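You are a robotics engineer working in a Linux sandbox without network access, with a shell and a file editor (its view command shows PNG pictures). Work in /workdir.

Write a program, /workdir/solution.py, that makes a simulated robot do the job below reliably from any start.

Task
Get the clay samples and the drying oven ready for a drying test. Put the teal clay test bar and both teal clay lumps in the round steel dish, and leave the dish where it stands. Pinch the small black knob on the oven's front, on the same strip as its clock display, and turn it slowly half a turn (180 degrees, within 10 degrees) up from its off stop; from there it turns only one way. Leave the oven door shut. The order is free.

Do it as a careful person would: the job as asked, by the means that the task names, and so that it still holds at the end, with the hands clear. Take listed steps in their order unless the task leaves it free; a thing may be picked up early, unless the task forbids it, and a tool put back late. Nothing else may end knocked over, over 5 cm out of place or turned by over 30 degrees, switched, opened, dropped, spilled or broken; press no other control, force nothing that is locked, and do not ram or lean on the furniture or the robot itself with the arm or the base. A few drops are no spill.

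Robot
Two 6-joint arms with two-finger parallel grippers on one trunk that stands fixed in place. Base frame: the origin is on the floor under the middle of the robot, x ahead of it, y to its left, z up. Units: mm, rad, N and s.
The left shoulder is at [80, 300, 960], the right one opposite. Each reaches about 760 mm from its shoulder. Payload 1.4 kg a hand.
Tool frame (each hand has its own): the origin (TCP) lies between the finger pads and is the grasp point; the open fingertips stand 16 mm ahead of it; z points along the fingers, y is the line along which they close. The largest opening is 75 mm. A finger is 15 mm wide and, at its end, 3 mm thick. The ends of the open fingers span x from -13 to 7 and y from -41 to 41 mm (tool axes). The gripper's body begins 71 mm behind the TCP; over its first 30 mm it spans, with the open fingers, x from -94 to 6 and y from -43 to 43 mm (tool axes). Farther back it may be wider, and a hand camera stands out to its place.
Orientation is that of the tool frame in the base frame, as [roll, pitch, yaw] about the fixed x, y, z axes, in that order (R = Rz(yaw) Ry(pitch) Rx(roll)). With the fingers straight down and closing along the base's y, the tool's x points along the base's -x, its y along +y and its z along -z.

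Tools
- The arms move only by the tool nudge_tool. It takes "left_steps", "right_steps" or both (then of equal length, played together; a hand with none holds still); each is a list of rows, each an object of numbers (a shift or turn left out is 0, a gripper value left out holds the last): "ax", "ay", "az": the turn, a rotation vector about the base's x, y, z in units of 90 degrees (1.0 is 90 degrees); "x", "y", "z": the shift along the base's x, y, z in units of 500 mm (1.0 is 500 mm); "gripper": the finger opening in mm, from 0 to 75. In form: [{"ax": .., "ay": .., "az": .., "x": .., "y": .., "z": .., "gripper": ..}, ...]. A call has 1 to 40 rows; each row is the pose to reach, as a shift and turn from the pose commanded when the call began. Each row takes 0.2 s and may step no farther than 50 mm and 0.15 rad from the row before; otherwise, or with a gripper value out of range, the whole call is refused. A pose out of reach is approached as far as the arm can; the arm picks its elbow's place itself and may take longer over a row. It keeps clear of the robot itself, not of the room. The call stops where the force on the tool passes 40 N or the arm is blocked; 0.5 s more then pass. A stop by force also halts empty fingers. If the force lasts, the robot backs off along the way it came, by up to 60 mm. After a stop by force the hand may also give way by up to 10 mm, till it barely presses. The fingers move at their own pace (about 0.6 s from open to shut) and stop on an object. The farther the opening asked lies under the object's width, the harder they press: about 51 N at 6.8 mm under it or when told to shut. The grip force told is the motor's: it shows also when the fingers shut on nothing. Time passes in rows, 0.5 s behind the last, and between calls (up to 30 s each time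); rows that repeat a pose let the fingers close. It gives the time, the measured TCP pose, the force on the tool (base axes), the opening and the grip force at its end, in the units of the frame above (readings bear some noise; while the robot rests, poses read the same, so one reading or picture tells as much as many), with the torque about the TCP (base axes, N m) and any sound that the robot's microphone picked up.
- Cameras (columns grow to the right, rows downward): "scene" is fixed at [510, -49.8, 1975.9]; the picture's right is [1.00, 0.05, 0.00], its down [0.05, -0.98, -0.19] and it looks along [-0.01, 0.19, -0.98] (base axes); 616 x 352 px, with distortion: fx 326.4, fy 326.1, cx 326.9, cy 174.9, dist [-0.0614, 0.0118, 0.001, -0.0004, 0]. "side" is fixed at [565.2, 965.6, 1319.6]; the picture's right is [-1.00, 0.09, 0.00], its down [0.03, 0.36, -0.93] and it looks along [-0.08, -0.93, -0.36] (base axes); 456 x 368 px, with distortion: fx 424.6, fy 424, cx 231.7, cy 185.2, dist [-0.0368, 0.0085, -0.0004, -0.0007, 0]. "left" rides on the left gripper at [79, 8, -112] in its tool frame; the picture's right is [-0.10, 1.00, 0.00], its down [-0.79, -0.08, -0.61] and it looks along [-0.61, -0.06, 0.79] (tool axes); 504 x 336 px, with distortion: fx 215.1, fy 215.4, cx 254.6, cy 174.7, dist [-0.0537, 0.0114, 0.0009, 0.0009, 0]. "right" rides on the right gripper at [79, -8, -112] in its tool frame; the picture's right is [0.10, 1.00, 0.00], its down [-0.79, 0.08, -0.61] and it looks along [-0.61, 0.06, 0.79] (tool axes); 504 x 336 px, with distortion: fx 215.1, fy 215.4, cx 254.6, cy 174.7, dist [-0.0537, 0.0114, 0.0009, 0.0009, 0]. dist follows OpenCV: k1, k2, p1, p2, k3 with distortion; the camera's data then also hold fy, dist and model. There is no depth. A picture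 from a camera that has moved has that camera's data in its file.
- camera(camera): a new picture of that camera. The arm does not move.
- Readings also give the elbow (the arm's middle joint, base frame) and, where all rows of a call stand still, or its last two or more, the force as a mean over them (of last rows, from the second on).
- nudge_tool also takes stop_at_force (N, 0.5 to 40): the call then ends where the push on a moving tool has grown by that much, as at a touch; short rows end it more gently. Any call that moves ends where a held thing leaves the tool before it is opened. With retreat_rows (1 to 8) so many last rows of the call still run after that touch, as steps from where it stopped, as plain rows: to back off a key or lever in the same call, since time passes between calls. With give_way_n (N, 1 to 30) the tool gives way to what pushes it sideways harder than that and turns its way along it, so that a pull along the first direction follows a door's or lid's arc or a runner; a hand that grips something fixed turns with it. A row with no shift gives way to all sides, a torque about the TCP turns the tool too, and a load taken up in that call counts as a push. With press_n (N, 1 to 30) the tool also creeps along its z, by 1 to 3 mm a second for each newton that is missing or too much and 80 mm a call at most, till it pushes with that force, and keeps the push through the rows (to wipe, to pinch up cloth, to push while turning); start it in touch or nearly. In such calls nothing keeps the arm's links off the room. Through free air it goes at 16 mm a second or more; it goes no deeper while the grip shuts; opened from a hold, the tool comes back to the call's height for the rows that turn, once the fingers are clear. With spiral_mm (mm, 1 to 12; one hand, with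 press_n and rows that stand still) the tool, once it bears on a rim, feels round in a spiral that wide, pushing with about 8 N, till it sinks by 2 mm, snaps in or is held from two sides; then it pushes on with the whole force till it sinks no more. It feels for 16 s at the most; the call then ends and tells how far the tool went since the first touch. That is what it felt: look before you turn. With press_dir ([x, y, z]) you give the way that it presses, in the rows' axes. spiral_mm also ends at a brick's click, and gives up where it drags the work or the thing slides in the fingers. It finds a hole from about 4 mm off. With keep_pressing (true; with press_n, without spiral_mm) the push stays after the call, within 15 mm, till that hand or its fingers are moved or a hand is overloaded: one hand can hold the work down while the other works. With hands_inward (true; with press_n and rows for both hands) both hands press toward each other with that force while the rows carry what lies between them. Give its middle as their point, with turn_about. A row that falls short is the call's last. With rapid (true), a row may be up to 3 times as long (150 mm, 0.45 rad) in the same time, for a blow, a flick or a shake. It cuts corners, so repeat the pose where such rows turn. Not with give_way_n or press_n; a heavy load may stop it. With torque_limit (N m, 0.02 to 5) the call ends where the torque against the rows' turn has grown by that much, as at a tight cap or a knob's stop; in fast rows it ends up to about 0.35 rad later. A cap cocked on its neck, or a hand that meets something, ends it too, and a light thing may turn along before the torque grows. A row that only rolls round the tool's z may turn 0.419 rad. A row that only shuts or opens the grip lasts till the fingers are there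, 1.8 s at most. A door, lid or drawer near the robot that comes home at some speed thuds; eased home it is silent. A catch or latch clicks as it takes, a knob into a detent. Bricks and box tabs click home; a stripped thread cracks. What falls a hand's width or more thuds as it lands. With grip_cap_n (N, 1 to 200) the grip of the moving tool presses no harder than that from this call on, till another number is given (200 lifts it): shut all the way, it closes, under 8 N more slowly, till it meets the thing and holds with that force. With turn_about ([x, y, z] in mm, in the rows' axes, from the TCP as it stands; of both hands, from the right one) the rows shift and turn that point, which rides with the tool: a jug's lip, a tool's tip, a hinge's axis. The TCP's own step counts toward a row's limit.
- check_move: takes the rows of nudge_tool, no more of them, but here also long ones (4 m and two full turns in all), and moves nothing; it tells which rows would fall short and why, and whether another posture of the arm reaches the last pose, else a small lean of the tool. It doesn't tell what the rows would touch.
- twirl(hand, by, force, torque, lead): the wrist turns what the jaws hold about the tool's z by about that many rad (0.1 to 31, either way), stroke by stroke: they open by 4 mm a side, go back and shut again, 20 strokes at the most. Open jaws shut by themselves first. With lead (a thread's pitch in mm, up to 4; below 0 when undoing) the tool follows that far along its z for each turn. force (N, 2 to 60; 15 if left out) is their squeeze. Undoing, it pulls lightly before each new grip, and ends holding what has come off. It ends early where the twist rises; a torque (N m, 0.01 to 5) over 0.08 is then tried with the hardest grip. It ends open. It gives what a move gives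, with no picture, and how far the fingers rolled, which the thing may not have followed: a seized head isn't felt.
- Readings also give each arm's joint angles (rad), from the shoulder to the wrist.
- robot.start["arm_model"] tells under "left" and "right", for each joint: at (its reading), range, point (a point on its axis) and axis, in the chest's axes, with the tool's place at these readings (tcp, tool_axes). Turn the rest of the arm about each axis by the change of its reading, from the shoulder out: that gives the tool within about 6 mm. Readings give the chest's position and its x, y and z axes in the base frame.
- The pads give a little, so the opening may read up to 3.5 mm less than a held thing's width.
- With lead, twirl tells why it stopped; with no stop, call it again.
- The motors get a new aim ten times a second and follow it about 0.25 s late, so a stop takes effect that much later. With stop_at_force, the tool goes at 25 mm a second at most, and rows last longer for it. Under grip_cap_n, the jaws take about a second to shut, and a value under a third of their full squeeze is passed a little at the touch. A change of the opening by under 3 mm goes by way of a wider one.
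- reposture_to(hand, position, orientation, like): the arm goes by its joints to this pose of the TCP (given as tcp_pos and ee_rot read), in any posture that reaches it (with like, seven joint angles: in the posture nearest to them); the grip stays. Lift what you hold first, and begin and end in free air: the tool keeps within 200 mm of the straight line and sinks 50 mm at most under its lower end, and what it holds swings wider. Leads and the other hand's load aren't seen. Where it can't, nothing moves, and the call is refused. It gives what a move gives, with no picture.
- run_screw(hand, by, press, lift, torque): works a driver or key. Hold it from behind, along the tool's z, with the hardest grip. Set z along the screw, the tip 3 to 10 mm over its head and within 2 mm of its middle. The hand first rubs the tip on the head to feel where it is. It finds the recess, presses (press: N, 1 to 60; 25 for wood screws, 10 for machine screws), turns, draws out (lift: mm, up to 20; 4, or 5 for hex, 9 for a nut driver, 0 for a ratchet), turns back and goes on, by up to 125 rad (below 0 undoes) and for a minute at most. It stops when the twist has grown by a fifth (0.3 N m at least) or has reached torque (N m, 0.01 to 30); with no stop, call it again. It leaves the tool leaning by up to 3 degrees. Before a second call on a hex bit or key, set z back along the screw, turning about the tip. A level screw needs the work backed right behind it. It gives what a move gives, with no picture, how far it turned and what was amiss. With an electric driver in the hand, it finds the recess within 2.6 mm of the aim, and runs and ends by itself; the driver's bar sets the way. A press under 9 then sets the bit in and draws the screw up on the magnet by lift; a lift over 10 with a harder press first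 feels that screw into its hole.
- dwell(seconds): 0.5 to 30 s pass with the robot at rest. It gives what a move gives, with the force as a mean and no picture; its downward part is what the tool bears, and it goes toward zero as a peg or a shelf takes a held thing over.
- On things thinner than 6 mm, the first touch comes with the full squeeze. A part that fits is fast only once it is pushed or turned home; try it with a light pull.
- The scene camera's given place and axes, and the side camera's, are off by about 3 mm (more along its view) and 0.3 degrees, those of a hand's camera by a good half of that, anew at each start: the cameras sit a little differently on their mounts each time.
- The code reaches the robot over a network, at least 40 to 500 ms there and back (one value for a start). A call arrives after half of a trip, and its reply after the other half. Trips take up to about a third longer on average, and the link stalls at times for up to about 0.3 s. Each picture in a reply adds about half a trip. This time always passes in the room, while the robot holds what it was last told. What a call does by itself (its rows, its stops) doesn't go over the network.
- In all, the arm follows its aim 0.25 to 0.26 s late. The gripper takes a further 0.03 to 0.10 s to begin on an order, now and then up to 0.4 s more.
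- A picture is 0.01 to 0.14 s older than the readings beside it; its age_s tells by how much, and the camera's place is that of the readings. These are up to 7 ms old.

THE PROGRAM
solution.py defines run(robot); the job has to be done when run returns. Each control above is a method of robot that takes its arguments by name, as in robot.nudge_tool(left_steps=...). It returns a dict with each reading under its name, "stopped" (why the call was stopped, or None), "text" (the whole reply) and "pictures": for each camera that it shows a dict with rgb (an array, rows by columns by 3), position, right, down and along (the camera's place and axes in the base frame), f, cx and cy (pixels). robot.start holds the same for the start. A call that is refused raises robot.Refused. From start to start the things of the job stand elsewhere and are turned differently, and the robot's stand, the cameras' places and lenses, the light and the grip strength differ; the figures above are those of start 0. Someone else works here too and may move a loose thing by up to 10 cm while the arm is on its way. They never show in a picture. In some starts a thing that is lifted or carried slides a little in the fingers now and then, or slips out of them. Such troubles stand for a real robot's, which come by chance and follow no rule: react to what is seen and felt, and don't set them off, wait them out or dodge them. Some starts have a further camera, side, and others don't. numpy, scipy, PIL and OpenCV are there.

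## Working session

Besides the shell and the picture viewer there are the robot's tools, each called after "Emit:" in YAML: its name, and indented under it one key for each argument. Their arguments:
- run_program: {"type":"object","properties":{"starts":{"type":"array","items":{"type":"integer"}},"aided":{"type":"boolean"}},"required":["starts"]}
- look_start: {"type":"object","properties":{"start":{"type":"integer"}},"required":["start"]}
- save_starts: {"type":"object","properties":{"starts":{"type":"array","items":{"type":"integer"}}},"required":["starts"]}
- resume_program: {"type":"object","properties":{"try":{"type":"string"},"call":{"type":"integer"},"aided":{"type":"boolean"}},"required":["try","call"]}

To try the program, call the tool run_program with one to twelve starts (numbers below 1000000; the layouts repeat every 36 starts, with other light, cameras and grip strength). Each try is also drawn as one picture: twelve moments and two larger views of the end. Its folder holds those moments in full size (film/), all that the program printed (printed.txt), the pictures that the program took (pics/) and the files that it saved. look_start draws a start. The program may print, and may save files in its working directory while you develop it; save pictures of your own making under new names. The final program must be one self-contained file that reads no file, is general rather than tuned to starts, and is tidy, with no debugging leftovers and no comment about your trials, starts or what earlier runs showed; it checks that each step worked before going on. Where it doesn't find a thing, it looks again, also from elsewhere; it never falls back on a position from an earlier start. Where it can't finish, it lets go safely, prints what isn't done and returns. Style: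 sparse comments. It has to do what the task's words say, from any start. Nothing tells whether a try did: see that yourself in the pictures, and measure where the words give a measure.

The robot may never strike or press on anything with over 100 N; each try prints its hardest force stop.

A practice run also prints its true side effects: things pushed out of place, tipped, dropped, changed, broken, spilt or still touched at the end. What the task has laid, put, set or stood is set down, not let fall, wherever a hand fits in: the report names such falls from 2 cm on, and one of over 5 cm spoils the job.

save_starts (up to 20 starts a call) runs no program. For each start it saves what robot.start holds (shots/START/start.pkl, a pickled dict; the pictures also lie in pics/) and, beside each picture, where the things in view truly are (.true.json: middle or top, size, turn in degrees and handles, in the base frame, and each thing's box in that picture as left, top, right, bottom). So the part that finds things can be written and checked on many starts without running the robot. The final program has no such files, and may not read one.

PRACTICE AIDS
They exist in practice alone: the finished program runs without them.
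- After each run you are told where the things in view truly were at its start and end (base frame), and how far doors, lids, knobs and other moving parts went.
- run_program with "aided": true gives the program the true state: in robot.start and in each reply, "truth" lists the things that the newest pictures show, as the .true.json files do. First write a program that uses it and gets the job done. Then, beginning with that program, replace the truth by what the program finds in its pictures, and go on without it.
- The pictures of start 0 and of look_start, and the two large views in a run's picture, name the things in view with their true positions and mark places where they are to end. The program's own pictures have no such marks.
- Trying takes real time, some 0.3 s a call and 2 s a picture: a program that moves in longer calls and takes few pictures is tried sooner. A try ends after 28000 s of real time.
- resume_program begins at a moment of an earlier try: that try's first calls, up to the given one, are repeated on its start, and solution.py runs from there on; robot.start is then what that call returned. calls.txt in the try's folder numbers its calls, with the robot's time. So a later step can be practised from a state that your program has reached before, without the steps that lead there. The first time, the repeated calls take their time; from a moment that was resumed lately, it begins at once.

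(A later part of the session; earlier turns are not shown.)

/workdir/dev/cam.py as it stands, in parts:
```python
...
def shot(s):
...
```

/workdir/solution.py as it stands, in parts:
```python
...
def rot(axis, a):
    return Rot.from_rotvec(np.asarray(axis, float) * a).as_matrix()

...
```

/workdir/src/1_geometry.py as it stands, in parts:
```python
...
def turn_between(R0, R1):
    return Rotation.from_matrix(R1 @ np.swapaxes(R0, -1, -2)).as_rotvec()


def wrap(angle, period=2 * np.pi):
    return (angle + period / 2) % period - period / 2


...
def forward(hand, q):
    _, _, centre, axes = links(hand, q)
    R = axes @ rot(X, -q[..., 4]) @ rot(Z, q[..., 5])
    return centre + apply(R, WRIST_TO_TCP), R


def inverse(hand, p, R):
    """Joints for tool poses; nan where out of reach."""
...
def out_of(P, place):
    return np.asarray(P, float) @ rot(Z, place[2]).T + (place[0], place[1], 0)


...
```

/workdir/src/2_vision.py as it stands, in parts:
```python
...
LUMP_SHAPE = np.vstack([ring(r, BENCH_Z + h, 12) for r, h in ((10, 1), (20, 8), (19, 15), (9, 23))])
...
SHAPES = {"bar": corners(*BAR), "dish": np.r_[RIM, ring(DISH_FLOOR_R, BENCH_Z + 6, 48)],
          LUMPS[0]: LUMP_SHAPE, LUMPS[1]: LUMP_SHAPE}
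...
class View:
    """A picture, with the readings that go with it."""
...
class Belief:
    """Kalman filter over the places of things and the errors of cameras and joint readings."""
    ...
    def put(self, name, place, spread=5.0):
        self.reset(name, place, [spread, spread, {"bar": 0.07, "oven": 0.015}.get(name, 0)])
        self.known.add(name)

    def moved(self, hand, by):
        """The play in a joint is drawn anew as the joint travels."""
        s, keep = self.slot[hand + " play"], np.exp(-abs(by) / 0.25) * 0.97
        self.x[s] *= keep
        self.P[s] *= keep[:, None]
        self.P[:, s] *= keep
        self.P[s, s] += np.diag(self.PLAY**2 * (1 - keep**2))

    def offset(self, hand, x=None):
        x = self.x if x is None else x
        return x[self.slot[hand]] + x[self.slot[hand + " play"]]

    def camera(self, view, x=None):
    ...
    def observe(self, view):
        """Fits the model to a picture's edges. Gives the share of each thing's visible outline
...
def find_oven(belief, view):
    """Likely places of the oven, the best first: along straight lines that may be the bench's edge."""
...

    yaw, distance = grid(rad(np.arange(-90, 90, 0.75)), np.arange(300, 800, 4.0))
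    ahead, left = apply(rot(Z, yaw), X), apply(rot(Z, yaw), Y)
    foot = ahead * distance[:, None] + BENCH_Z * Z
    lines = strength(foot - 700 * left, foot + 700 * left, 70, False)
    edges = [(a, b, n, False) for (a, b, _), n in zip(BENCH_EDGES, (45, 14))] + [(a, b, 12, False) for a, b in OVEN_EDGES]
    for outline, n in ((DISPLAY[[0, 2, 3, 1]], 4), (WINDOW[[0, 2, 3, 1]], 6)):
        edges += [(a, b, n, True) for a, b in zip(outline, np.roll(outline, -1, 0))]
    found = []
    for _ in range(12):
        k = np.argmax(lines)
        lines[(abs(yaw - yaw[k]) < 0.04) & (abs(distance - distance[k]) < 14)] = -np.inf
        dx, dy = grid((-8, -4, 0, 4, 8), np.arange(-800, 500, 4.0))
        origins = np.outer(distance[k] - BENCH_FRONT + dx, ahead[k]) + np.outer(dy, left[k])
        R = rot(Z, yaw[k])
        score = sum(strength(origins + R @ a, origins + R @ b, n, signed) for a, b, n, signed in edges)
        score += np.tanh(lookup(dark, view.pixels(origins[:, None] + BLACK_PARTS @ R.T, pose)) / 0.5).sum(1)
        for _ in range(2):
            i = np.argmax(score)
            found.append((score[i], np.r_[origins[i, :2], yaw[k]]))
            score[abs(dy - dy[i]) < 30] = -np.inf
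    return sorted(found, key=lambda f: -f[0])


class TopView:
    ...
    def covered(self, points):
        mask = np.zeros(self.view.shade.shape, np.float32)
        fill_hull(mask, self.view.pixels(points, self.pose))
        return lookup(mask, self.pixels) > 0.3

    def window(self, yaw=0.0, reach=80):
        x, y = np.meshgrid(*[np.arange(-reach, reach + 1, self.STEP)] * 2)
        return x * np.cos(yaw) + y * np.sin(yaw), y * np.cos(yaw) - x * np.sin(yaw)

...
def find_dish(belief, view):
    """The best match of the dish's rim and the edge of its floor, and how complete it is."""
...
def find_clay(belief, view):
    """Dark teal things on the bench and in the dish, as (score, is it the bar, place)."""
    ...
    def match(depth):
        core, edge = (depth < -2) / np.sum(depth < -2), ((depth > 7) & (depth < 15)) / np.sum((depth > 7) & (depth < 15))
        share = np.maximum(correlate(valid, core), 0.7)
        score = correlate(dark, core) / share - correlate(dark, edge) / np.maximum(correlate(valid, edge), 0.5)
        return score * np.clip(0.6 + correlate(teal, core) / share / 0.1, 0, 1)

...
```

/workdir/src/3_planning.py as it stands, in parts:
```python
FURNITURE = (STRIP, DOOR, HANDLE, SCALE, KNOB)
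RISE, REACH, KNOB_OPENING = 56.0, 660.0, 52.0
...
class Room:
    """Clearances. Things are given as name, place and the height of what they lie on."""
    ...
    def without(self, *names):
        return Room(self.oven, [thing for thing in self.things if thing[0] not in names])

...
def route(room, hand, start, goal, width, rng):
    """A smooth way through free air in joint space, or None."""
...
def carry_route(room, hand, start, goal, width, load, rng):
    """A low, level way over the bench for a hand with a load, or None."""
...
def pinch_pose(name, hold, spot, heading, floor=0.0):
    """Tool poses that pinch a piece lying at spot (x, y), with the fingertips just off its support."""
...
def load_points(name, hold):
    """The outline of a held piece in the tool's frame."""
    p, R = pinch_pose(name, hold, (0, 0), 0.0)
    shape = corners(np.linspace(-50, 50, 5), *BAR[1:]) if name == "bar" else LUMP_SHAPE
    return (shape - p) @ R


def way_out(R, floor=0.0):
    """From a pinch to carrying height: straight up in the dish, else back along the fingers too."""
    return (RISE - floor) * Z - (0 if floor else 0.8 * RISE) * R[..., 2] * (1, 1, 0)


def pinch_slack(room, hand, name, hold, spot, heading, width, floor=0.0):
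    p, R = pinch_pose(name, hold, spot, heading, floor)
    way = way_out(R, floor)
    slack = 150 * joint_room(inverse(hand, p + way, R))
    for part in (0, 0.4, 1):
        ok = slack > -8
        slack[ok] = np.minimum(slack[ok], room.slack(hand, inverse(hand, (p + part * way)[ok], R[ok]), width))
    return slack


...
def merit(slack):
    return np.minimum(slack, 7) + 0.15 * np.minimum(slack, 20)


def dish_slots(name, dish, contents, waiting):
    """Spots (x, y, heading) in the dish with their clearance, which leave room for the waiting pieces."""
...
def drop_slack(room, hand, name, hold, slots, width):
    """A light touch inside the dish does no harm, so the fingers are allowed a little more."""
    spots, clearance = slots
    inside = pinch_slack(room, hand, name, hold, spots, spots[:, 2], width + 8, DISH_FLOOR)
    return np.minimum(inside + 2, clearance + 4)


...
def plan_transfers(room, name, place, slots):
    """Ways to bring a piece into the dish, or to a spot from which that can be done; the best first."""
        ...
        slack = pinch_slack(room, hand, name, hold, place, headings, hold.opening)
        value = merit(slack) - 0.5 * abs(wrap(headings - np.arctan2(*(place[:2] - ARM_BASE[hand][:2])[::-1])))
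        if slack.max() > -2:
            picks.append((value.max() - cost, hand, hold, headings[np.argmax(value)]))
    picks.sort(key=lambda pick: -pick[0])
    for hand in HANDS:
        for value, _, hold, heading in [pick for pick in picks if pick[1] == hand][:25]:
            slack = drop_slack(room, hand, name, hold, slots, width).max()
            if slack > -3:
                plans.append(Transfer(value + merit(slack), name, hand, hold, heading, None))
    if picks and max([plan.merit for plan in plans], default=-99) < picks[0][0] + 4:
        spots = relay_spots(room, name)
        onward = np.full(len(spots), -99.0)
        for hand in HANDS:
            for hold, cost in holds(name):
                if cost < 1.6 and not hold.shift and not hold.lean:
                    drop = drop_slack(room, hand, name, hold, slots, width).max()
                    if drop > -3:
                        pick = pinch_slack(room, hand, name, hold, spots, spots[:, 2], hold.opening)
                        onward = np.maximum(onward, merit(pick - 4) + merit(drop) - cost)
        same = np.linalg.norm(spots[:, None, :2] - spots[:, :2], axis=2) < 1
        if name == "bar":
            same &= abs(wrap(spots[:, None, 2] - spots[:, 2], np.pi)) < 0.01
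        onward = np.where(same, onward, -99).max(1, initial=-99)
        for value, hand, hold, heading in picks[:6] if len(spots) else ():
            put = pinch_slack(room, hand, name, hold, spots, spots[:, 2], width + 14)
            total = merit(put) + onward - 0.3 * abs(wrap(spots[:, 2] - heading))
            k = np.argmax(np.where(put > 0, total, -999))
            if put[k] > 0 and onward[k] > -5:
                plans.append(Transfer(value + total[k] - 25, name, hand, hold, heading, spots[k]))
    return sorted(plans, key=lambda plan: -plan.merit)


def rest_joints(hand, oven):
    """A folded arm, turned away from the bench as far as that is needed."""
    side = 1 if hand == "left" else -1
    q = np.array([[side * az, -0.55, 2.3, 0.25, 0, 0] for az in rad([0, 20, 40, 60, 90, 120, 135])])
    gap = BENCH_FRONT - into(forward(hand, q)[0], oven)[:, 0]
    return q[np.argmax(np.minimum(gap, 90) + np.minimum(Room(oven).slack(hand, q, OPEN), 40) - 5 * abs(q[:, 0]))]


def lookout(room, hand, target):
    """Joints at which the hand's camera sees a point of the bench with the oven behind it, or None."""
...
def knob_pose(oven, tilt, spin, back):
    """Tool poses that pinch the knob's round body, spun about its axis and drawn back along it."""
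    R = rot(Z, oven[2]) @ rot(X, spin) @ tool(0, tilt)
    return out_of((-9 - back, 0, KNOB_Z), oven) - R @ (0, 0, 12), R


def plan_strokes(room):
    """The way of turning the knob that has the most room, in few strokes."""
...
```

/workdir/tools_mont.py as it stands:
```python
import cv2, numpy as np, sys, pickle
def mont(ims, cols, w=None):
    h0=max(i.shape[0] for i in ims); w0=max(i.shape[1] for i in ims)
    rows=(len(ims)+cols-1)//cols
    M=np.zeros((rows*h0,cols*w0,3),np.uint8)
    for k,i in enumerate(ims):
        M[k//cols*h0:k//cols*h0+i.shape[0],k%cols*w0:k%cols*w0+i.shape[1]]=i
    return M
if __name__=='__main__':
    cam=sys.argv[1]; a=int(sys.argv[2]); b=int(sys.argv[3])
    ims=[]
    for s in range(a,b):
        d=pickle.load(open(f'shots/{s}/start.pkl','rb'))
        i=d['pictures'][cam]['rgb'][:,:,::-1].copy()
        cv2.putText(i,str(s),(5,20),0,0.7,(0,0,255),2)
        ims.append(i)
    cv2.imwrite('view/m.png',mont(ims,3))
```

```bash
cd /workdir && df -h . | tail -1; sed -i 's/if slack > -3:/if slack > -10:/; s/if drop > -3:/if drop > -10:/; s/onward\[k\] > -5/onward[k] > -15/; s/ok = slack > -8/ok = slack > -14/' src/3_planning.py && cat > src/4_motion.py <<'E'
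class Trouble(Exception):
    """A step did not work out."""


class Arm:
    """Moves an arm by its true joint angles, leading each joint by its sag and its friction."""

    FRICTION = rad([0.17, 0.65, 0.5, 0.35, 0.33, 0.3])

    def __init__(self, robot, belief, hand):
        self.robot, self.belief, self.hand = robot, belief, hand
        self.read(robot.start)
        self.aim = self.joints.copy()
        self.lead = np.c_[np.zeros(6), self.FRICTION]
        self.doubt = np.tile(np.diag(rad([0.3, 0.12]) ** 2), (6, 1, 1))
        self.load = None
        self.calibrated = False

    def read(self, reply):
        j, side = reply[self.hand + "_joint angles"], 1 if self.hand == "right" else -1
        self.joints = np.array([side * j[0], j[1], j[3], j[4], side * (np.pi / 2 - j[5]), side * j[6]])
        self.width = reply[self.hand + "_gripper_width"]

    @property
    def q(self):
        return self.joints + self.belief.offset(self.hand)

    @property
    def pose(self):
        return forward(self.hand, self.q)

    def send(self, aims, opening=None):
        p, R = forward(self.hand, np.vstack([self.aim, aims]))
        steps = np.c_[(p[1:] - p[0]) / 500, turn_between(R[0], R[1:]) / (np.pi / 2)]
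        grip = {} if opening is None else {"gripper": float(np.clip(opening, 0, OPEN))}
        rows = [dict(zip(("x", "y", "z", "ax", "ay", "az"), step), **grip) for step in steps.tolist()]
        reply, before = self.robot.nudge_tool(**{self.hand + "_steps": rows}), self.joints
        self.read(reply)
        self.belief.moved(self.hand, self.joints - before)
        self.aim = aims[-1]
        if reply["stopped"]:
            self.aim = self.joints + self.lead[:, 0]
            self.doubt[:, 0, 0] += rad(0.5) ** 2
            raise Trouble(f"the {self.hand} arm was stopped: {reply['stopped']}")

    def grip(self, opening):
        self.send(np.tile(self.aim, (3, 1)), opening)

    def follow(self, path, speed, opening=None):
        """Eases along a path of joint angles, at up to speed mm/s."""
        if not np.isfinite(path).all():
            raise Trouble(f"a pose is out of the {self.hand} arm's reach")
        time = np.r_[0, np.cumsum(np.maximum(self.effort(path, 300), 250 * abs(np.diff(path, axis=0)).max(1)))] / speed
        s = np.linspace(0, 1, int(np.ceil(1.4 * time[-1] / 0.2)) + 2)[1:]
        eased = (s - 0.4 * np.sin(2 * np.pi * s) / (2 * np.pi) * (1 + 0 * s)) * time[-1]
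        goals = np.array([np.interp(eased, time, joint) for joint in path.T]).T - self.belief.offset(self.hand)
        aims, at, way, start = [self.aim], self.joints, np.zeros(6), self.joints
        for goal in goals:
            moving = abs(goal - at) > 8e-4
            way, at = np.where(moving, np.sign(goal - at), way), np.where(moving, goal, at)
            aim = np.where(moving, goal + self.lead[:, 0] + way * self.lead[:, 1], aims[-1])
            parts = int(self.effort(np.array([aims[-1], aim]), 330)[0] / 45) + 1
            aims.extend(np.linspace(aims[-1], aim, parts + 1)[1:])
        for chunk in np.array_split(np.array(aims[1:]), (len(aims) + 38) // 40):
            self.send(chunk, opening)
        self.learn(way, abs(self.joints - start).max())

    def effort(self, path, lever):
        p, R = forward(self.hand, path)
        return np.maximum(np.linalg.norm(np.diff(p, axis=0), axis=1), lever * np.linalg.norm(turn_between(R[:-1], R[1:]), axis=1))

    def learn(self, way, travel):
        """Updates sag and friction from how far each driven joint has stayed behind its aim."""
        self.doubt[:, 0, 0] += rad(0.07 + 0.4 * min(travel, 1)) ** 2
        self.doubt[:, 1, 1] += rad(0.03) ** 2
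        for i in np.flatnonzero(way):
            h = np.array([1, way[i]])
            gain = self.doubt[i] @ h / (h @ self.doubt[i] @ h + rad(0.1) ** 2)
            self.lead[i] += gain * (self.aim[i] - self.joints[i] - h @ self.lead[i])
            self.doubt[i] -= np.outer(gain, h @ self.doubt[i])
        self.lead = np.clip(self.lead, rad([-3, 0]), rad([3, 1.3]))

    def line(self, p, R, speed, opening=None):
        (p0, R0), s = self.pose, np.linspace(0, 1, 9)[:, None]
        turns = Rotation.from_rotvec(s * turn_between(R0, R)).as_matrix()
        self.follow(inverse(self.hand, p0 + s * (p - p0), turns @ R0), speed, opening)

    def settle(self, p, R, tolerance, tries=3):
        """Corrects what friction has left of a move, and gives the distance that remains."""
        for left in range(tries, -1, -1):
            error = max(np.linalg.norm(self.pose[0] - p), 120 * np.linalg.norm(turn_between(self.pose[1], R)))
            if error < tolerance or not left:
                return error
            self.line(p, R, 40)
E
sed -i 's| / (2 \* np.pi) \* (1 + 0 \* s))| / (2 * np.pi))|' src/4_motion.py
cat > src/5_job.py <<'E'
class Job:
    def __init__(self, robot):
        self.robot, self.belief = robot, Belief()
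        self.arms = {hand: Arm(robot, self.belief, hand) for hand in HANDS}
        self.contents = {}
        self.rng = np.random.default_rng(1)

    # Looking

    def view(self, camera):
        picture = self.robot.camera(camera=camera)["pictures"][camera]
        joints, widths, loads = ({hand: getattr(arm, key) for hand, arm in self.arms.items()} for key in ("joints", "width", "load"))
        return View(camera, picture, joints, widths, loads)

    @property
    def loose(self):
        return [name for name in CLAY if name in self.belief.known]

    def room(self):
        things = [(name, self.belief[name], 0) for name in sorted(self.belief.known - {"oven"})]
        return Room(self.belief["oven"], things + [(name, place, DISH_FLOOR) for name, place in self.contents.items()])

    def find_workplace(self):
        for _ in range(2):
            view = self.view("scene")
            score, place = find_oven(self.belief, view)[0]
            self.belief.put("oven", place, 8)
            fits = self.belief.observe(view)
            for arm in self.arms.values():
                self.park(arm)
            if score > 45 and fits:
                return

    def look_out(self, arm, target):
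        """A picture of a point on the bench from the hand's camera, if the arm gets there."""
        q = lookout(self.room(), arm.hand, target)
        if q is not None:
            self.travel(arm, q, OPEN)
            view = self.view(arm.hand)
            return view if self.belief.observe(view) else None

    def calibrate(self, arm):
        """Learns the arm's joint errors from views of the oven's front."""
        targets = out_of([(-70, y, 0) for y in (0, 160, 300, 420)], self.belief["oven"])
        good = 0
        for target in sorted(targets, key=lambda t: np.linalg.norm(t[:2] - ARM_BASE[arm.hand][:2])):
            good += self.look_out(arm, target) is not None
            if good == 2:
                break
        if not good:
            raise Trouble(f"the {arm.hand} hand's camera does not make out the oven")
        arm.calibrated = True

    def take_stock(self, view):
        """Adds what a picture shows to what is known of the dish and the clay."""
        belief = self.belief
        if "dish" not in belief.known:
            score, place = find_dish(belief, view)
            if score < 0.38:
                return
            belief.put("dish", place)
        for is_bar, place in find_clay(belief, view):
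            places = [belief[name] for name in self.loose] + list(self.contents.values())
            free = [name for name in (("bar",) if is_bar else LUMPS) if name not in self.loose + list(self.contents)]
            if not free or any(np.linalg.norm(place[:2] - other[:2]) < 25 for other in places):
                continue
            if np.linalg.norm(place[:2] - belief["dish"][:2]) < DISH_FLOOR_R:
                self.contents[free[0]] = place
            else:
                belief.put(free[0], place, 8)
        belief.observe(view)
        for name in self.loose + ["dish"]:
            belief.put(name, belief[name], 4)

    def survey(self):
        """Finds the dish and the clay anew: from above, and with the hands if something is missing."""
        for arm in self.arms.values():
            self.park(arm)
        self.belief.known, self.contents = {"oven"}, {}
        self.take_stock(self.view("scene"))
        targets = [(-110, y, 0) for y in (80, 240, 400, 560, -70, 720)] + [(60, 480, 0)]
        for target in out_of(targets * 2, self.belief["oven"]):
            if len(self.loose) + len(self.contents) == len(CLAY):
                break
            arm = min(self.arms.values(), key=lambda a: np.linalg.norm(target[:2] - ARM_BASE[a.hand][:2]))
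            self.use(arm)
            view = self.look_out(arm, target)
            if view is not None:
                self.take_stock(view)
        if "dish" not in self.belief.known:
            raise Trouble("the dish was not found")

    # Moving

    def travel(self, arm, q, opening):
        path = route(self.room(), arm.hand, arm.q, q, opening, self.rng)
        if path is None:
            raise Trouble(f"the {arm.hand} arm has no free way")
        arm.follow(path, 200, opening)

    def park(self, arm):
        rest = rest_joints(arm.hand, self.belief["oven"])
        if abs(arm.q - rest).max() > 0.15:
            self.travel(arm, rest, arm.width)

    def use(self, arm):
        for other in self.arms.values():
            if other is not arm:
                self.park(other)
        if not arm.calibrated:
            self.calibrate(arm)

    # The clay

    def slots(self, name):
        waiting = [other for other in CLAY if other != name and other not in self.contents]
        return dish_slots(name, self.belief["dish"], self.contents.items(), waiting)

    def target(self, plan, width):
        """The pose in which a held piece is let go, and the way from there to carrying height."""
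        spot, floor = plan.spot, 0.0
        if spot is None:
            slots, floor = self.slots(plan.name), DISH_FLOOR
            slack = drop_slack(self.room().without(plan.name), plan.hand, plan.name, plan.hold, slots, width)
            spot = slots[0][np.argmax(merit(slack) - 0.3 * abs(wrap(slots[0][:, 2] - plan.heading)))]
        p, R = pinch_pose(plan.name, plan.hold, spot, spot[2], floor)
        return p, R, way_out(R, floor)

    def next_transfer(self):
        """The best transfer for which there is a way to carry the piece, the bar's if possible."""
        plans = []
        for name in self.loose:
            room = self.room().without(name)
            for plan in plan_transfers(room, name, self.belief[name], self.slots(name))[:5]:
                p, R = pinch_pose(name, plan.hold, self.belief[name], plan.heading)
                end, end_R, way = self.target(plan, grip_width(name))
                if carry_route(room, plan.hand, (p + way_out(R), R), (end + way, end_R), grip_width(name),
                               load_points(name, plan.hold), self.rng) is not None:
                    plans.append((plan.merit + 30 * (name == "bar"), plan))
                    break
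        return max(plans, key=lambda entry: entry[0])[1] if plans else None

    def pick(self, arm, plan):
        name, hold, belief = plan.name, plan.hold, self.belief

        def grasp():
            heading = plan.heading + (wrap(belief[name][2] - plan.heading, np.pi) if name == "bar" else 0)
            return pinch_pose(name, hold, belief[name], heading)

        p, R = grasp()
        self.travel(arm, inverse(arm.hand, p + way_out(R), R), hold.opening)
        for _ in range(3):
            belief.put(name, belief[name], 6)
            if belief.observe(self.view(arm.hand)).get(name, 0) < 0.5:
                raise Trouble(f"the {name} is no longer where it was")
            before, (p, R) = p, grasp()
            arm.settle(p + way_out(R), R, 3, 2)
            if np.linalg.norm(p - before) < 6:
                break
        arm.line(p + 0.2 * way_out(R), R, 60)
        arm.line(p, R, 40)
        arm.settle(p, R, 2.0)
        arm.grip(0)
        if arm.width < 15:
            raise Trouble(f"the fingers missed the {name}")
        arm.load = load_points(name, hold)
        belief.known.discard(name)
        arm.line(p + way_out(R), R, 70)
        self.check_load(arm)

    def check_load(self, arm):
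        if arm.width < 15:
            raise Trouble(f"the {arm.hand} hand has lost its load")

    def check_dish(self, view):
        """Follows the dish if it has been moved; says whether the picture shows it."""
        belief, old = self.belief, self.belief["dish"]
        score, place = find_dish(belief, view)
        if score > 0.42 and np.linalg.norm(place - old) > 10:
            belief.put("dish", place)
            self.contents = {name: at + place - old for name, at in self.contents.items()}
        return belief.observe(view).get("dish", 0) > 0.55

    def set_down(self, arm, plan):
        for _ in range(3):
            p, R, way = self.target(plan, arm.width + 2)
            path = carry_route(self.room(), arm.hand, arm.pose, (p + way, R), arm.width, arm.load, self.rng)
            if path is None:
                raise Trouble(f"there is no way to carry the {plan.name}")
            arm.follow(path, 130)
            self.check_load(arm)
            before = self.belief["dish"]
            self.check_dish(self.view(arm.hand))
            shift = self.belief["dish"] - before
            if plan.spot is not None or np.linalg.norm(shift) < 8:
                break
        if plan.spot is None:
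            p = p + shift
        arm.settle(p + way, R, 2.5)
        arm.line(p + 0.25 * way, R, 50)
        arm.line(p, R, 40)
        arm.settle(p, R, 2.5, 2)
        self.let_go(arm, way)

    def let_go(self, arm, way):
        arm.load = None
        arm.grip(arm.width + 10)
        p, R = arm.pose
        arm.line(p + way, R, 70)

    def load_dish(self):
        for _ in range(14):
            self.survey()
            plan = self.next_transfer()
            if plan is None:
                return
            arm = self.arms[plan.hand]
            self.use(arm)
            try:
                self.pick(arm, plan)
                self.set_down(arm, plan)
            except Trouble as trouble:
                print(f"Starting over, as {trouble}.")
                self.recover(arm)

    def recover(self, arm):
        """Puts down what the hand still holds and draws it up out of harm's way."""
        p, R = arm.pose
        arm.load = None
        arm.grip(max(arm.width + 10, 50))
        arm.line(p + way_out(R) * np.clip((BENCH_Z + 80 - p[2]) / RISE, 0, 1), R, 70)

    # The knob

    def read_knob(self, arm):
        view = self.view(arm.hand)
        self.belief.observe(view)
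        self.belief.knob_angle = knob_angle(self.belief, view)
        return self.belief.knob_angle

    def turn_knob(self):
        room = self.room()
        plan = plan_strokes(Room(room.oven, room.things, FURNITURE[:-1], STRIP))
        arm = self.arms[plan.hand]
        self.use(arm)

        def pose(spin, back=0.0):
            return knob_pose(self.belief["oven"], plan.tilt, spin, plan.back + back)

        self.travel(arm, inverse(arm.hand, *pose(plan.spin, 35)), KNOB_OPENING)
        for _ in range(10):
            rest = np.pi - self.read_knob(arm)
            if abs(rest) < rad(4):
                break
            stroke = rest / np.ceil(abs(rest) / plan.size)
            first = plan.spin + (plan.size - stroke) / 2
            arm.follow(inverse(arm.hand, *pose(np.linspace(self.spin(arm), first, 12), 35)), 150)
            arm.settle(*pose(first, 35), 3, 1)
            self.belief.observe(self.view(arm.hand))
            arm.line(*pose(first, 12), 50)
            arm.line(*pose(first), 40)
            arm.settle(*pose(first), 1.8)
            arm.grip(0)
            if abs(arm.width - 2 * KNOB_R) < 6:
                arm.follow(inverse(arm.hand, *pose(np.linspace(first, first + stroke, 14))), 75)
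            arm.grip(KNOB_OPENING)
            arm.line(*pose(self.spin(arm), 35), 60)
        self.park(arm)

    def spin(self, arm):
        closing = rot(Z, -self.belief["oven"][2]) @ arm.pose[1][:, 1]
        return np.arctan2(closing[2], closing[1])


def grip_width(name):
    return 30.0 if name == "bar" else 42.0


def run(robot):
    job = Job(robot)
    job.find_workplace()
    job.load_dish()
    job.turn_knob()
E
python3 - <<'E'
p='/workdir/src/2_vision.py'; s=open(p).read()
i=s.index('    found = []\n    yaws')
s=s[:i]+'''    found = []
    yaws = rad(np.arange(0, 180, 7.5))
    bars = np.array([match(np.maximum(abs(x) - 50, abs(y) - 15)) for x, y in map(top.window, yaws)])
    k, index = divmod(np.argmax(bars), dark.size)
    if bars.max() > 0.62:
        found.append((True, top.place(index, yaws[k] + top.oven[2])))
        valid = valid & ~top.covered(out_of(SHAPES["bar"] * (1.08, 1.2, 1), found[-1][1]))
    for _ in LUMPS:
        dark = dark * valid
        lumps = match(np.hypot(*top.window(reach=40)) - 18)
        if lumps.max() > 0.62:
            found.append((False, top.place(np.argmax(lumps))))
            valid = valid & ~top.covered(out_of(LUMP_SHAPE * (1.15, 1.15, 1), found[-1][1]))
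    return found
'''
open(p,'w').write(s)
E
cat > dev/hook.py <<'E'
import pickle, sys, time, traceback
np.set_printoptions(precision=1, suppress=True, linewidth=200)
class Spy:
    def __init__(s, robot):
        s.r, s.start, s.Refused, s.log, s.n, s.truth, s.clock = robot, robot.start, robot.Refused, [('start', None, robot.start)], 0, {}, 0
        s.note(robot.start)
    def note(s, rd):
        s.clock = rd.get('clock', s.clock)
        k = 0
        for t in rd.get('truth') or []:
            n = t['name']
            if n == 'clay lump': n += str(k); k += 1
            s.truth[n] = t
    def __getattr__(s, name):
        def call(**kw):
            rd = getattr(s.r, name)(**kw); s.n += 1
            s.log.append((name, kw, {k: v for k, v in rd.items() if k != 'text'})); s.note(rd)
            if name == 'nudge_tool':
                h = 'left' if 'left_steps' in kw else 'right'
                if VERBOSE or rd['stopped']: print('      #%d t%.0f %s rows %d tcp' % (s.n, s.clock, h[0], len(kw[h + '_steps'])), np.array(rd[h + '_tcp_pos']), 'F', np.array(rd[h + '_ft_force']), 'w', rd[h + '_gripper_width'], rd[h + '_finger_force'], rd['stopped'] or '', rd.get('sounds', '') or '')
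            return rd
        return call
VERBOSE = True
def short(x):
    if isinstance(x, Arm): return x.hand
    if isinstance(x, View): return 'view:' + x.name
    if isinstance(x, Transfer): return 'T(%.1f %s %s t%.0f l%.0f s%d o%d h%.0f %s)' % (x.merit, x.name, x.hand, *np.degrees(x.hold[:2]), *x.hold[2:], np.degrees(x.heading), x.spot)
    if isinstance(x, dict): return '{' + ' '.join('%s:%s' % (str(k)[:4], short(v)) for k, v in sorted(x.items())) + '}'
    if isinstance(x, (float, np.floating)): return '%.2f' % x
    if isinstance(x, (list, tuple)): return '[' + ' '.join(map(short, x)) + ']'
    if isinstance(x, np.ndarray) and x.ndim > 1: return 'arr'
    if isinstance(x, Belief): return ''
    return str(x)
def trace(owner, name, before=True, after=None):
    f = owner[name] if isinstance(owner, dict) else getattr(owner, name)
    def g(*a, **k):
        args = ' '.join(short(x) for x in (a if isinstance(owner, dict) else a[1:]))
        if before: print('#%d t%.0f %s(%s)' % (SPY.n, SPY.clock, name, args))
        r = f(*a, **k)
        if not before or r is not None or after: print('   #%d %s(%s) -> %s %s' % (SPY.n, name, args, short(r), after(*a) if after else ''))
        return r
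    if isinstance(owner, dict): owner[name] = g
    else: setattr(owner, name, g)
def truths(*a):
    return 'TRUE ' + ' '.join('%s%s' % (n.split()[-1], t['centre'] + [t.get('yaw'), t.get('tilt')] if 'dial' not in n else t.get('now')) for n, t in SPY.truth.items())
def stock(job, *a):
    return short({n: job.belief[n] * (1, 1, 57.3) for n in job.belief.known}) + ' in ' + short(job.contents) + '\n      ' + truths()
for n in ('calibrate', 'park', 'recover', 'turn_knob', 'let_go', 'drag', 'look_out'):
    if hasattr(Job, n): trace(Job, n)
for n in ('survey', 'pick', 'set_down'): trace(Job, n, True, stock)
trace(Job, 'read_knob', False, truths)
trace(Job, 'check_dish', False)
trace(Belief, 'observe', False, lambda b, v: ('off %s tcp %s' % (np.degrees(b.offset(v.name)), forward(v.name, v.joints[v.name] + b.offset(v.name))[0] - forward(v.name, v.joints[v.name])[0])) if v.name in HANDS else '')
trace(Arm, 'settle', False, lambda a, p, *r: 'err %s lead %s' % (a.pose[0] - p, np.degrees(a.lead).T.ravel()))
for n in ('find_dish', 'find_clay', 'plan_strokes'): trace(globals(), n, False)
if 'knob_angle' not in globals():
    def knob_angle(belief, view):
        return np.radians([t for n, t in SPY.truth.items() if 'dial' in n][0]['now'])
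real_run = run
def run(robot):
    global SPY
    out = sys.stdout
    if not getattr(robot, 'replay', 0): sys.stdout = open('trace.txt', 'w')
    SPY = Spy(robot); t = time.process_time()
    try:
        real_run(SPY)
    except Exception:
        traceback.print_exc(file=sys.stdout); print(traceback.format_exc()[-300:], file=out)
    finally:
        print('END calls %d clock %.0f cpu %.0f' % (SPY.n, SPY.clock, time.process_time() - t)); sys.stdout.flush(); sys.stdout = out
        if not getattr(robot, 'replay', 0): pickle.dump(SPY.log, open('log.pkl', 'wb'))
E
cat > build.sh <<'E'
#!/bin/bash
cd /workdir
python3 - "$@" <<'P'
import sys,glob
s='\n\n'.join(open(f).read() for f in sorted(glob.glob('src/*.py'))+(['dev/hook.py'] if sys.argv[1:]==['dev'] else []))
compile(s,'solution.py','exec'); open('solution.py','w').write(s); print(s.count('\n'),'lines')
P
E
chmod +x build.sh; ./build.sh dev; cd dev; python3 -c "
from common import *
print([t for t in shot(0)[1] if 'dial' in t['name']])"
```

```text
/dev/vda        252G  1.9G   80G   3% /
1315 lines
[{'name': 'drying oven heat dial', 'centre': [704.0, -190.0, 972.0], 'handles': [[705.0, -190.0, 972.0]], 'moves': 'turns', 'axis': [1.0, 0.0, 0.0], 'pivot': [715.0, -190.0, 972.0], 'now': 0.0, 'shut_open': [0.0, 270.0]}]
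```

```bash
cd /workdir && wc -l solution.py src/*.py && python3 -c "
import ast;ast.parse(open('solution.py').read());print('ok')" && tail -5 solution.py
```

```text
  1315 solution.py
   171 src/1_geometry.py
   439 src/2_vision.py
   247 src/3_planning.py
    94 src/4_motion.py
   283 src/5_job.py
  2549 total
ok
    except Exception:
        traceback.print_exc(file=sys.stdout); print(traceback.format_exc()[-300:], file=out)
    finally:
        print('END calls %d clock %.0f cpu %.0f' % (SPY.n, SPY.clock, time.process_time() - t)); sys.stdout.flush(); sys.stdout = out
        if not getattr(robot, 'replay', 0): pickle.dump(SPY.log, open('log.pkl', 'wb'))
```

Emit:
run_program:
  starts: [11]
  aided: true

```text
start 11: the program ran to its end; ended at 257 s after 140 calls; force stops 0; side effects: none; picture: runs/009_start11/film.png
truly, at the start (base frame, mm): clay test bar middle [563.0, 131.0, 912.0], turned -55.0 degrees; steel parts dish middle [561.0, -162.0, 921.0], turned -72.0 degrees; clay lump middle [542.0, 237.0, 909.0], turned 95.0 degrees; clay lump middle [673.0, 333.0, 910.0], turned 78.0 degrees; drying oven heat dial middle [704.0, -290.0, 972.0], turned to 0.0 degrees (shut 0.0, open 270.0); bench scale tare button middle [776.0, 370.0, 964.0], slid to -0.0 (shut 0.0, open 2.0)
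truly, at the end (base frame, mm): clay test bar middle [561.0, -154.0, 926.0], turned 5.0 degrees; steel parts dish middle [561.0, -161.0, 921.0], turned -72.0 degrees; clay lump middle [554.0, -191.0, 923.0], turned 131.0 degrees; clay lump middle [556.0, -124.0, 924.0], turned 29.0 degrees; drying oven heat dial middle [704.0, -290.0, 972.0], turned to 179.5 degrees (shut 0.0, open 270.0); bench scale tare button middle [776.0, 370.0, 964.0], slid to -0.0 (shut 0.0, open 2.0); drying oven door middle [721.0, -133.0, 1255.0], turned to 0.0 degrees (shut 0.0, open 110.0)
truly, parts that move: drying oven heat dial turns from 0 (shut) to 270 (open) degrees: 0 at the start, 0 to 182.8 on the way, 179.5 at the end; bench scale tare button slides from 0 (shut) to 2 (open) mm: -0 at the start, -0 to -0 on the way, -0 at the end; drying oven door turns from 0 (shut) to 110 (open) degrees: 0 at the start, 0 to 0 on the way, 0 at the end
.9  5.1] w 34.6 54.2  
      #124 t229 r rows 3 tcp [ 693.7 -291.9  993.6] F [-12.    0.5   4.5] w 51.5 0.1  
      #125 t231 r rows 7 tcp [ 672.3 -291.8  998. ] F [ 6.  -1.  -1.3] w 51.8 0.0  
   #126 observe(view:right) -> {oven:0.87} off [-0.1  0.8  0.3  1.2  0.2 -0.7] tcp [ -2.7  -0.7 -15.6]
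   #126 read_knob(right) -> 2.15 TRUE bar[561.0, -154.0, 926.0, 5.0, 0] dish[561.0, -161.0, 921.0, -72.0, 0] lump0[554.0, -191.0, 923.0, 131.0, 22] lump1[556.0, -124.0, 924.0, 29.0, 26] dial123.3 button[776.0, 370.0, 964.0, None, None] door[721.0, -133.0, 1255.0, None, None] scale[920.0, 430.0, 1110.0, -90.0, 0]
      #127 t235 r rows 16 tcp [ 665.3 -288.4  980.4] F [0.3 0.  2.1] w 51.8 0.1  
      #128 t236 r rows 3 tcp [ 663.6 -289.   996.9] F [-0.2  1.3 -3. ] w 51.8 0.0  
   #128 settle([ 661.4 -290.6  975.5] arr 3 1) -> 7.48 err [-0.1 -1.4  7.3] lead [-0.2 -0.5 -1.4  0.2  0.9  0.5  0.3  1.1  0.5  0.8  0.7  0.5]
   #129 observe(view:right) -> {dish:0.92 oven:0.80} off [-0.1  0.8  0.3  1.2 -0.3 -1.1] tcp [ -2.8  -2.6 -14.1]
      #130 t238 r rows 6 tcp [ 686.5 -291.   986.6] F [-6.5  0.4 -0.9] w 51.8 0.0  
      #131 t240 r rows 5 tcp [ 694.8 -288.3  986.9] F [-14.6  -1.1  -0.2] w 51.8 0.0  
      #132 t241 r rows 3 tcp [ 695.2 -288.5  986.8] F [-9.   1.1  2.8] w 51.8 0.1  
      #133 t242 r rows 2 tcp [ 695.7 -288.2  987.4] F [-8.7  2.1  2.1] w 51.8 0.1  
      #134 t243 r rows 2 tcp [ 695.8 -288.4  987. ] F [-16.1   1.    3. ] w 51.8 0.1  
   #134 settle([ 696.5 -290.6  975.5] arr 1.80) -> 4.32 err [-3.4  0.  -2.6] lead [-0.4  0.1 -1.9 -2.3  2.6  0.1  0.3  1.1  0.5  1.   1.   0.4]
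      #135 t244 r rows 3 tcp [ 695.5 -287.8  986.9] F [-17.8   1.3   2.2] w 35.0 54.0  
      #136 t250 r rows 29 tcp [ 695.  -295.2  988.3] F [-6.7  1.   3.8] w 35.0 54.0  
      #137 t252 r rows 3 tcp [ 693.8 -288.9  991.7] F [-7.4 -1.5  4.6] w 51.8 0.1  
      #138 t254 r rows 8 tcp [ 670.3 -288.3 1003.7] F [ 5.  -1.7 -0.8] w 52.1 0.0  
   #139 observe(view:right) -> {oven:0.89} off [-0.1  0.8  0.4  1.1  0.2 -0.7] tcp [ -2.6  -0.4 -15.4]
   #139 read_knob(right) -> 3.13 TRUE bar[561.0, -154.0, 926.0, 5.0, 0] dish[561.0, -161.0, 921.0, -72.0, 0] lump0[554.0, -191.0, 923.0, 131.0, 22] lump1[556.0, -124.0, 924.0, 29.0, 26] dial179.5 button[776.0, 370.0, 964.0, None, None] door[721.0, -133.0, 1255.0, None, None] scale[920.0, 430.0, 1110.0, -90.0, 0]
#139 t254 park(right)
      #140 t257 r rows 12 tcp [ 393.2 -301.6 1074.7] F [ 3.3 -1.5  2.8] w 52.1 0.0  
END calls 140 clock 257 cpu 25
```

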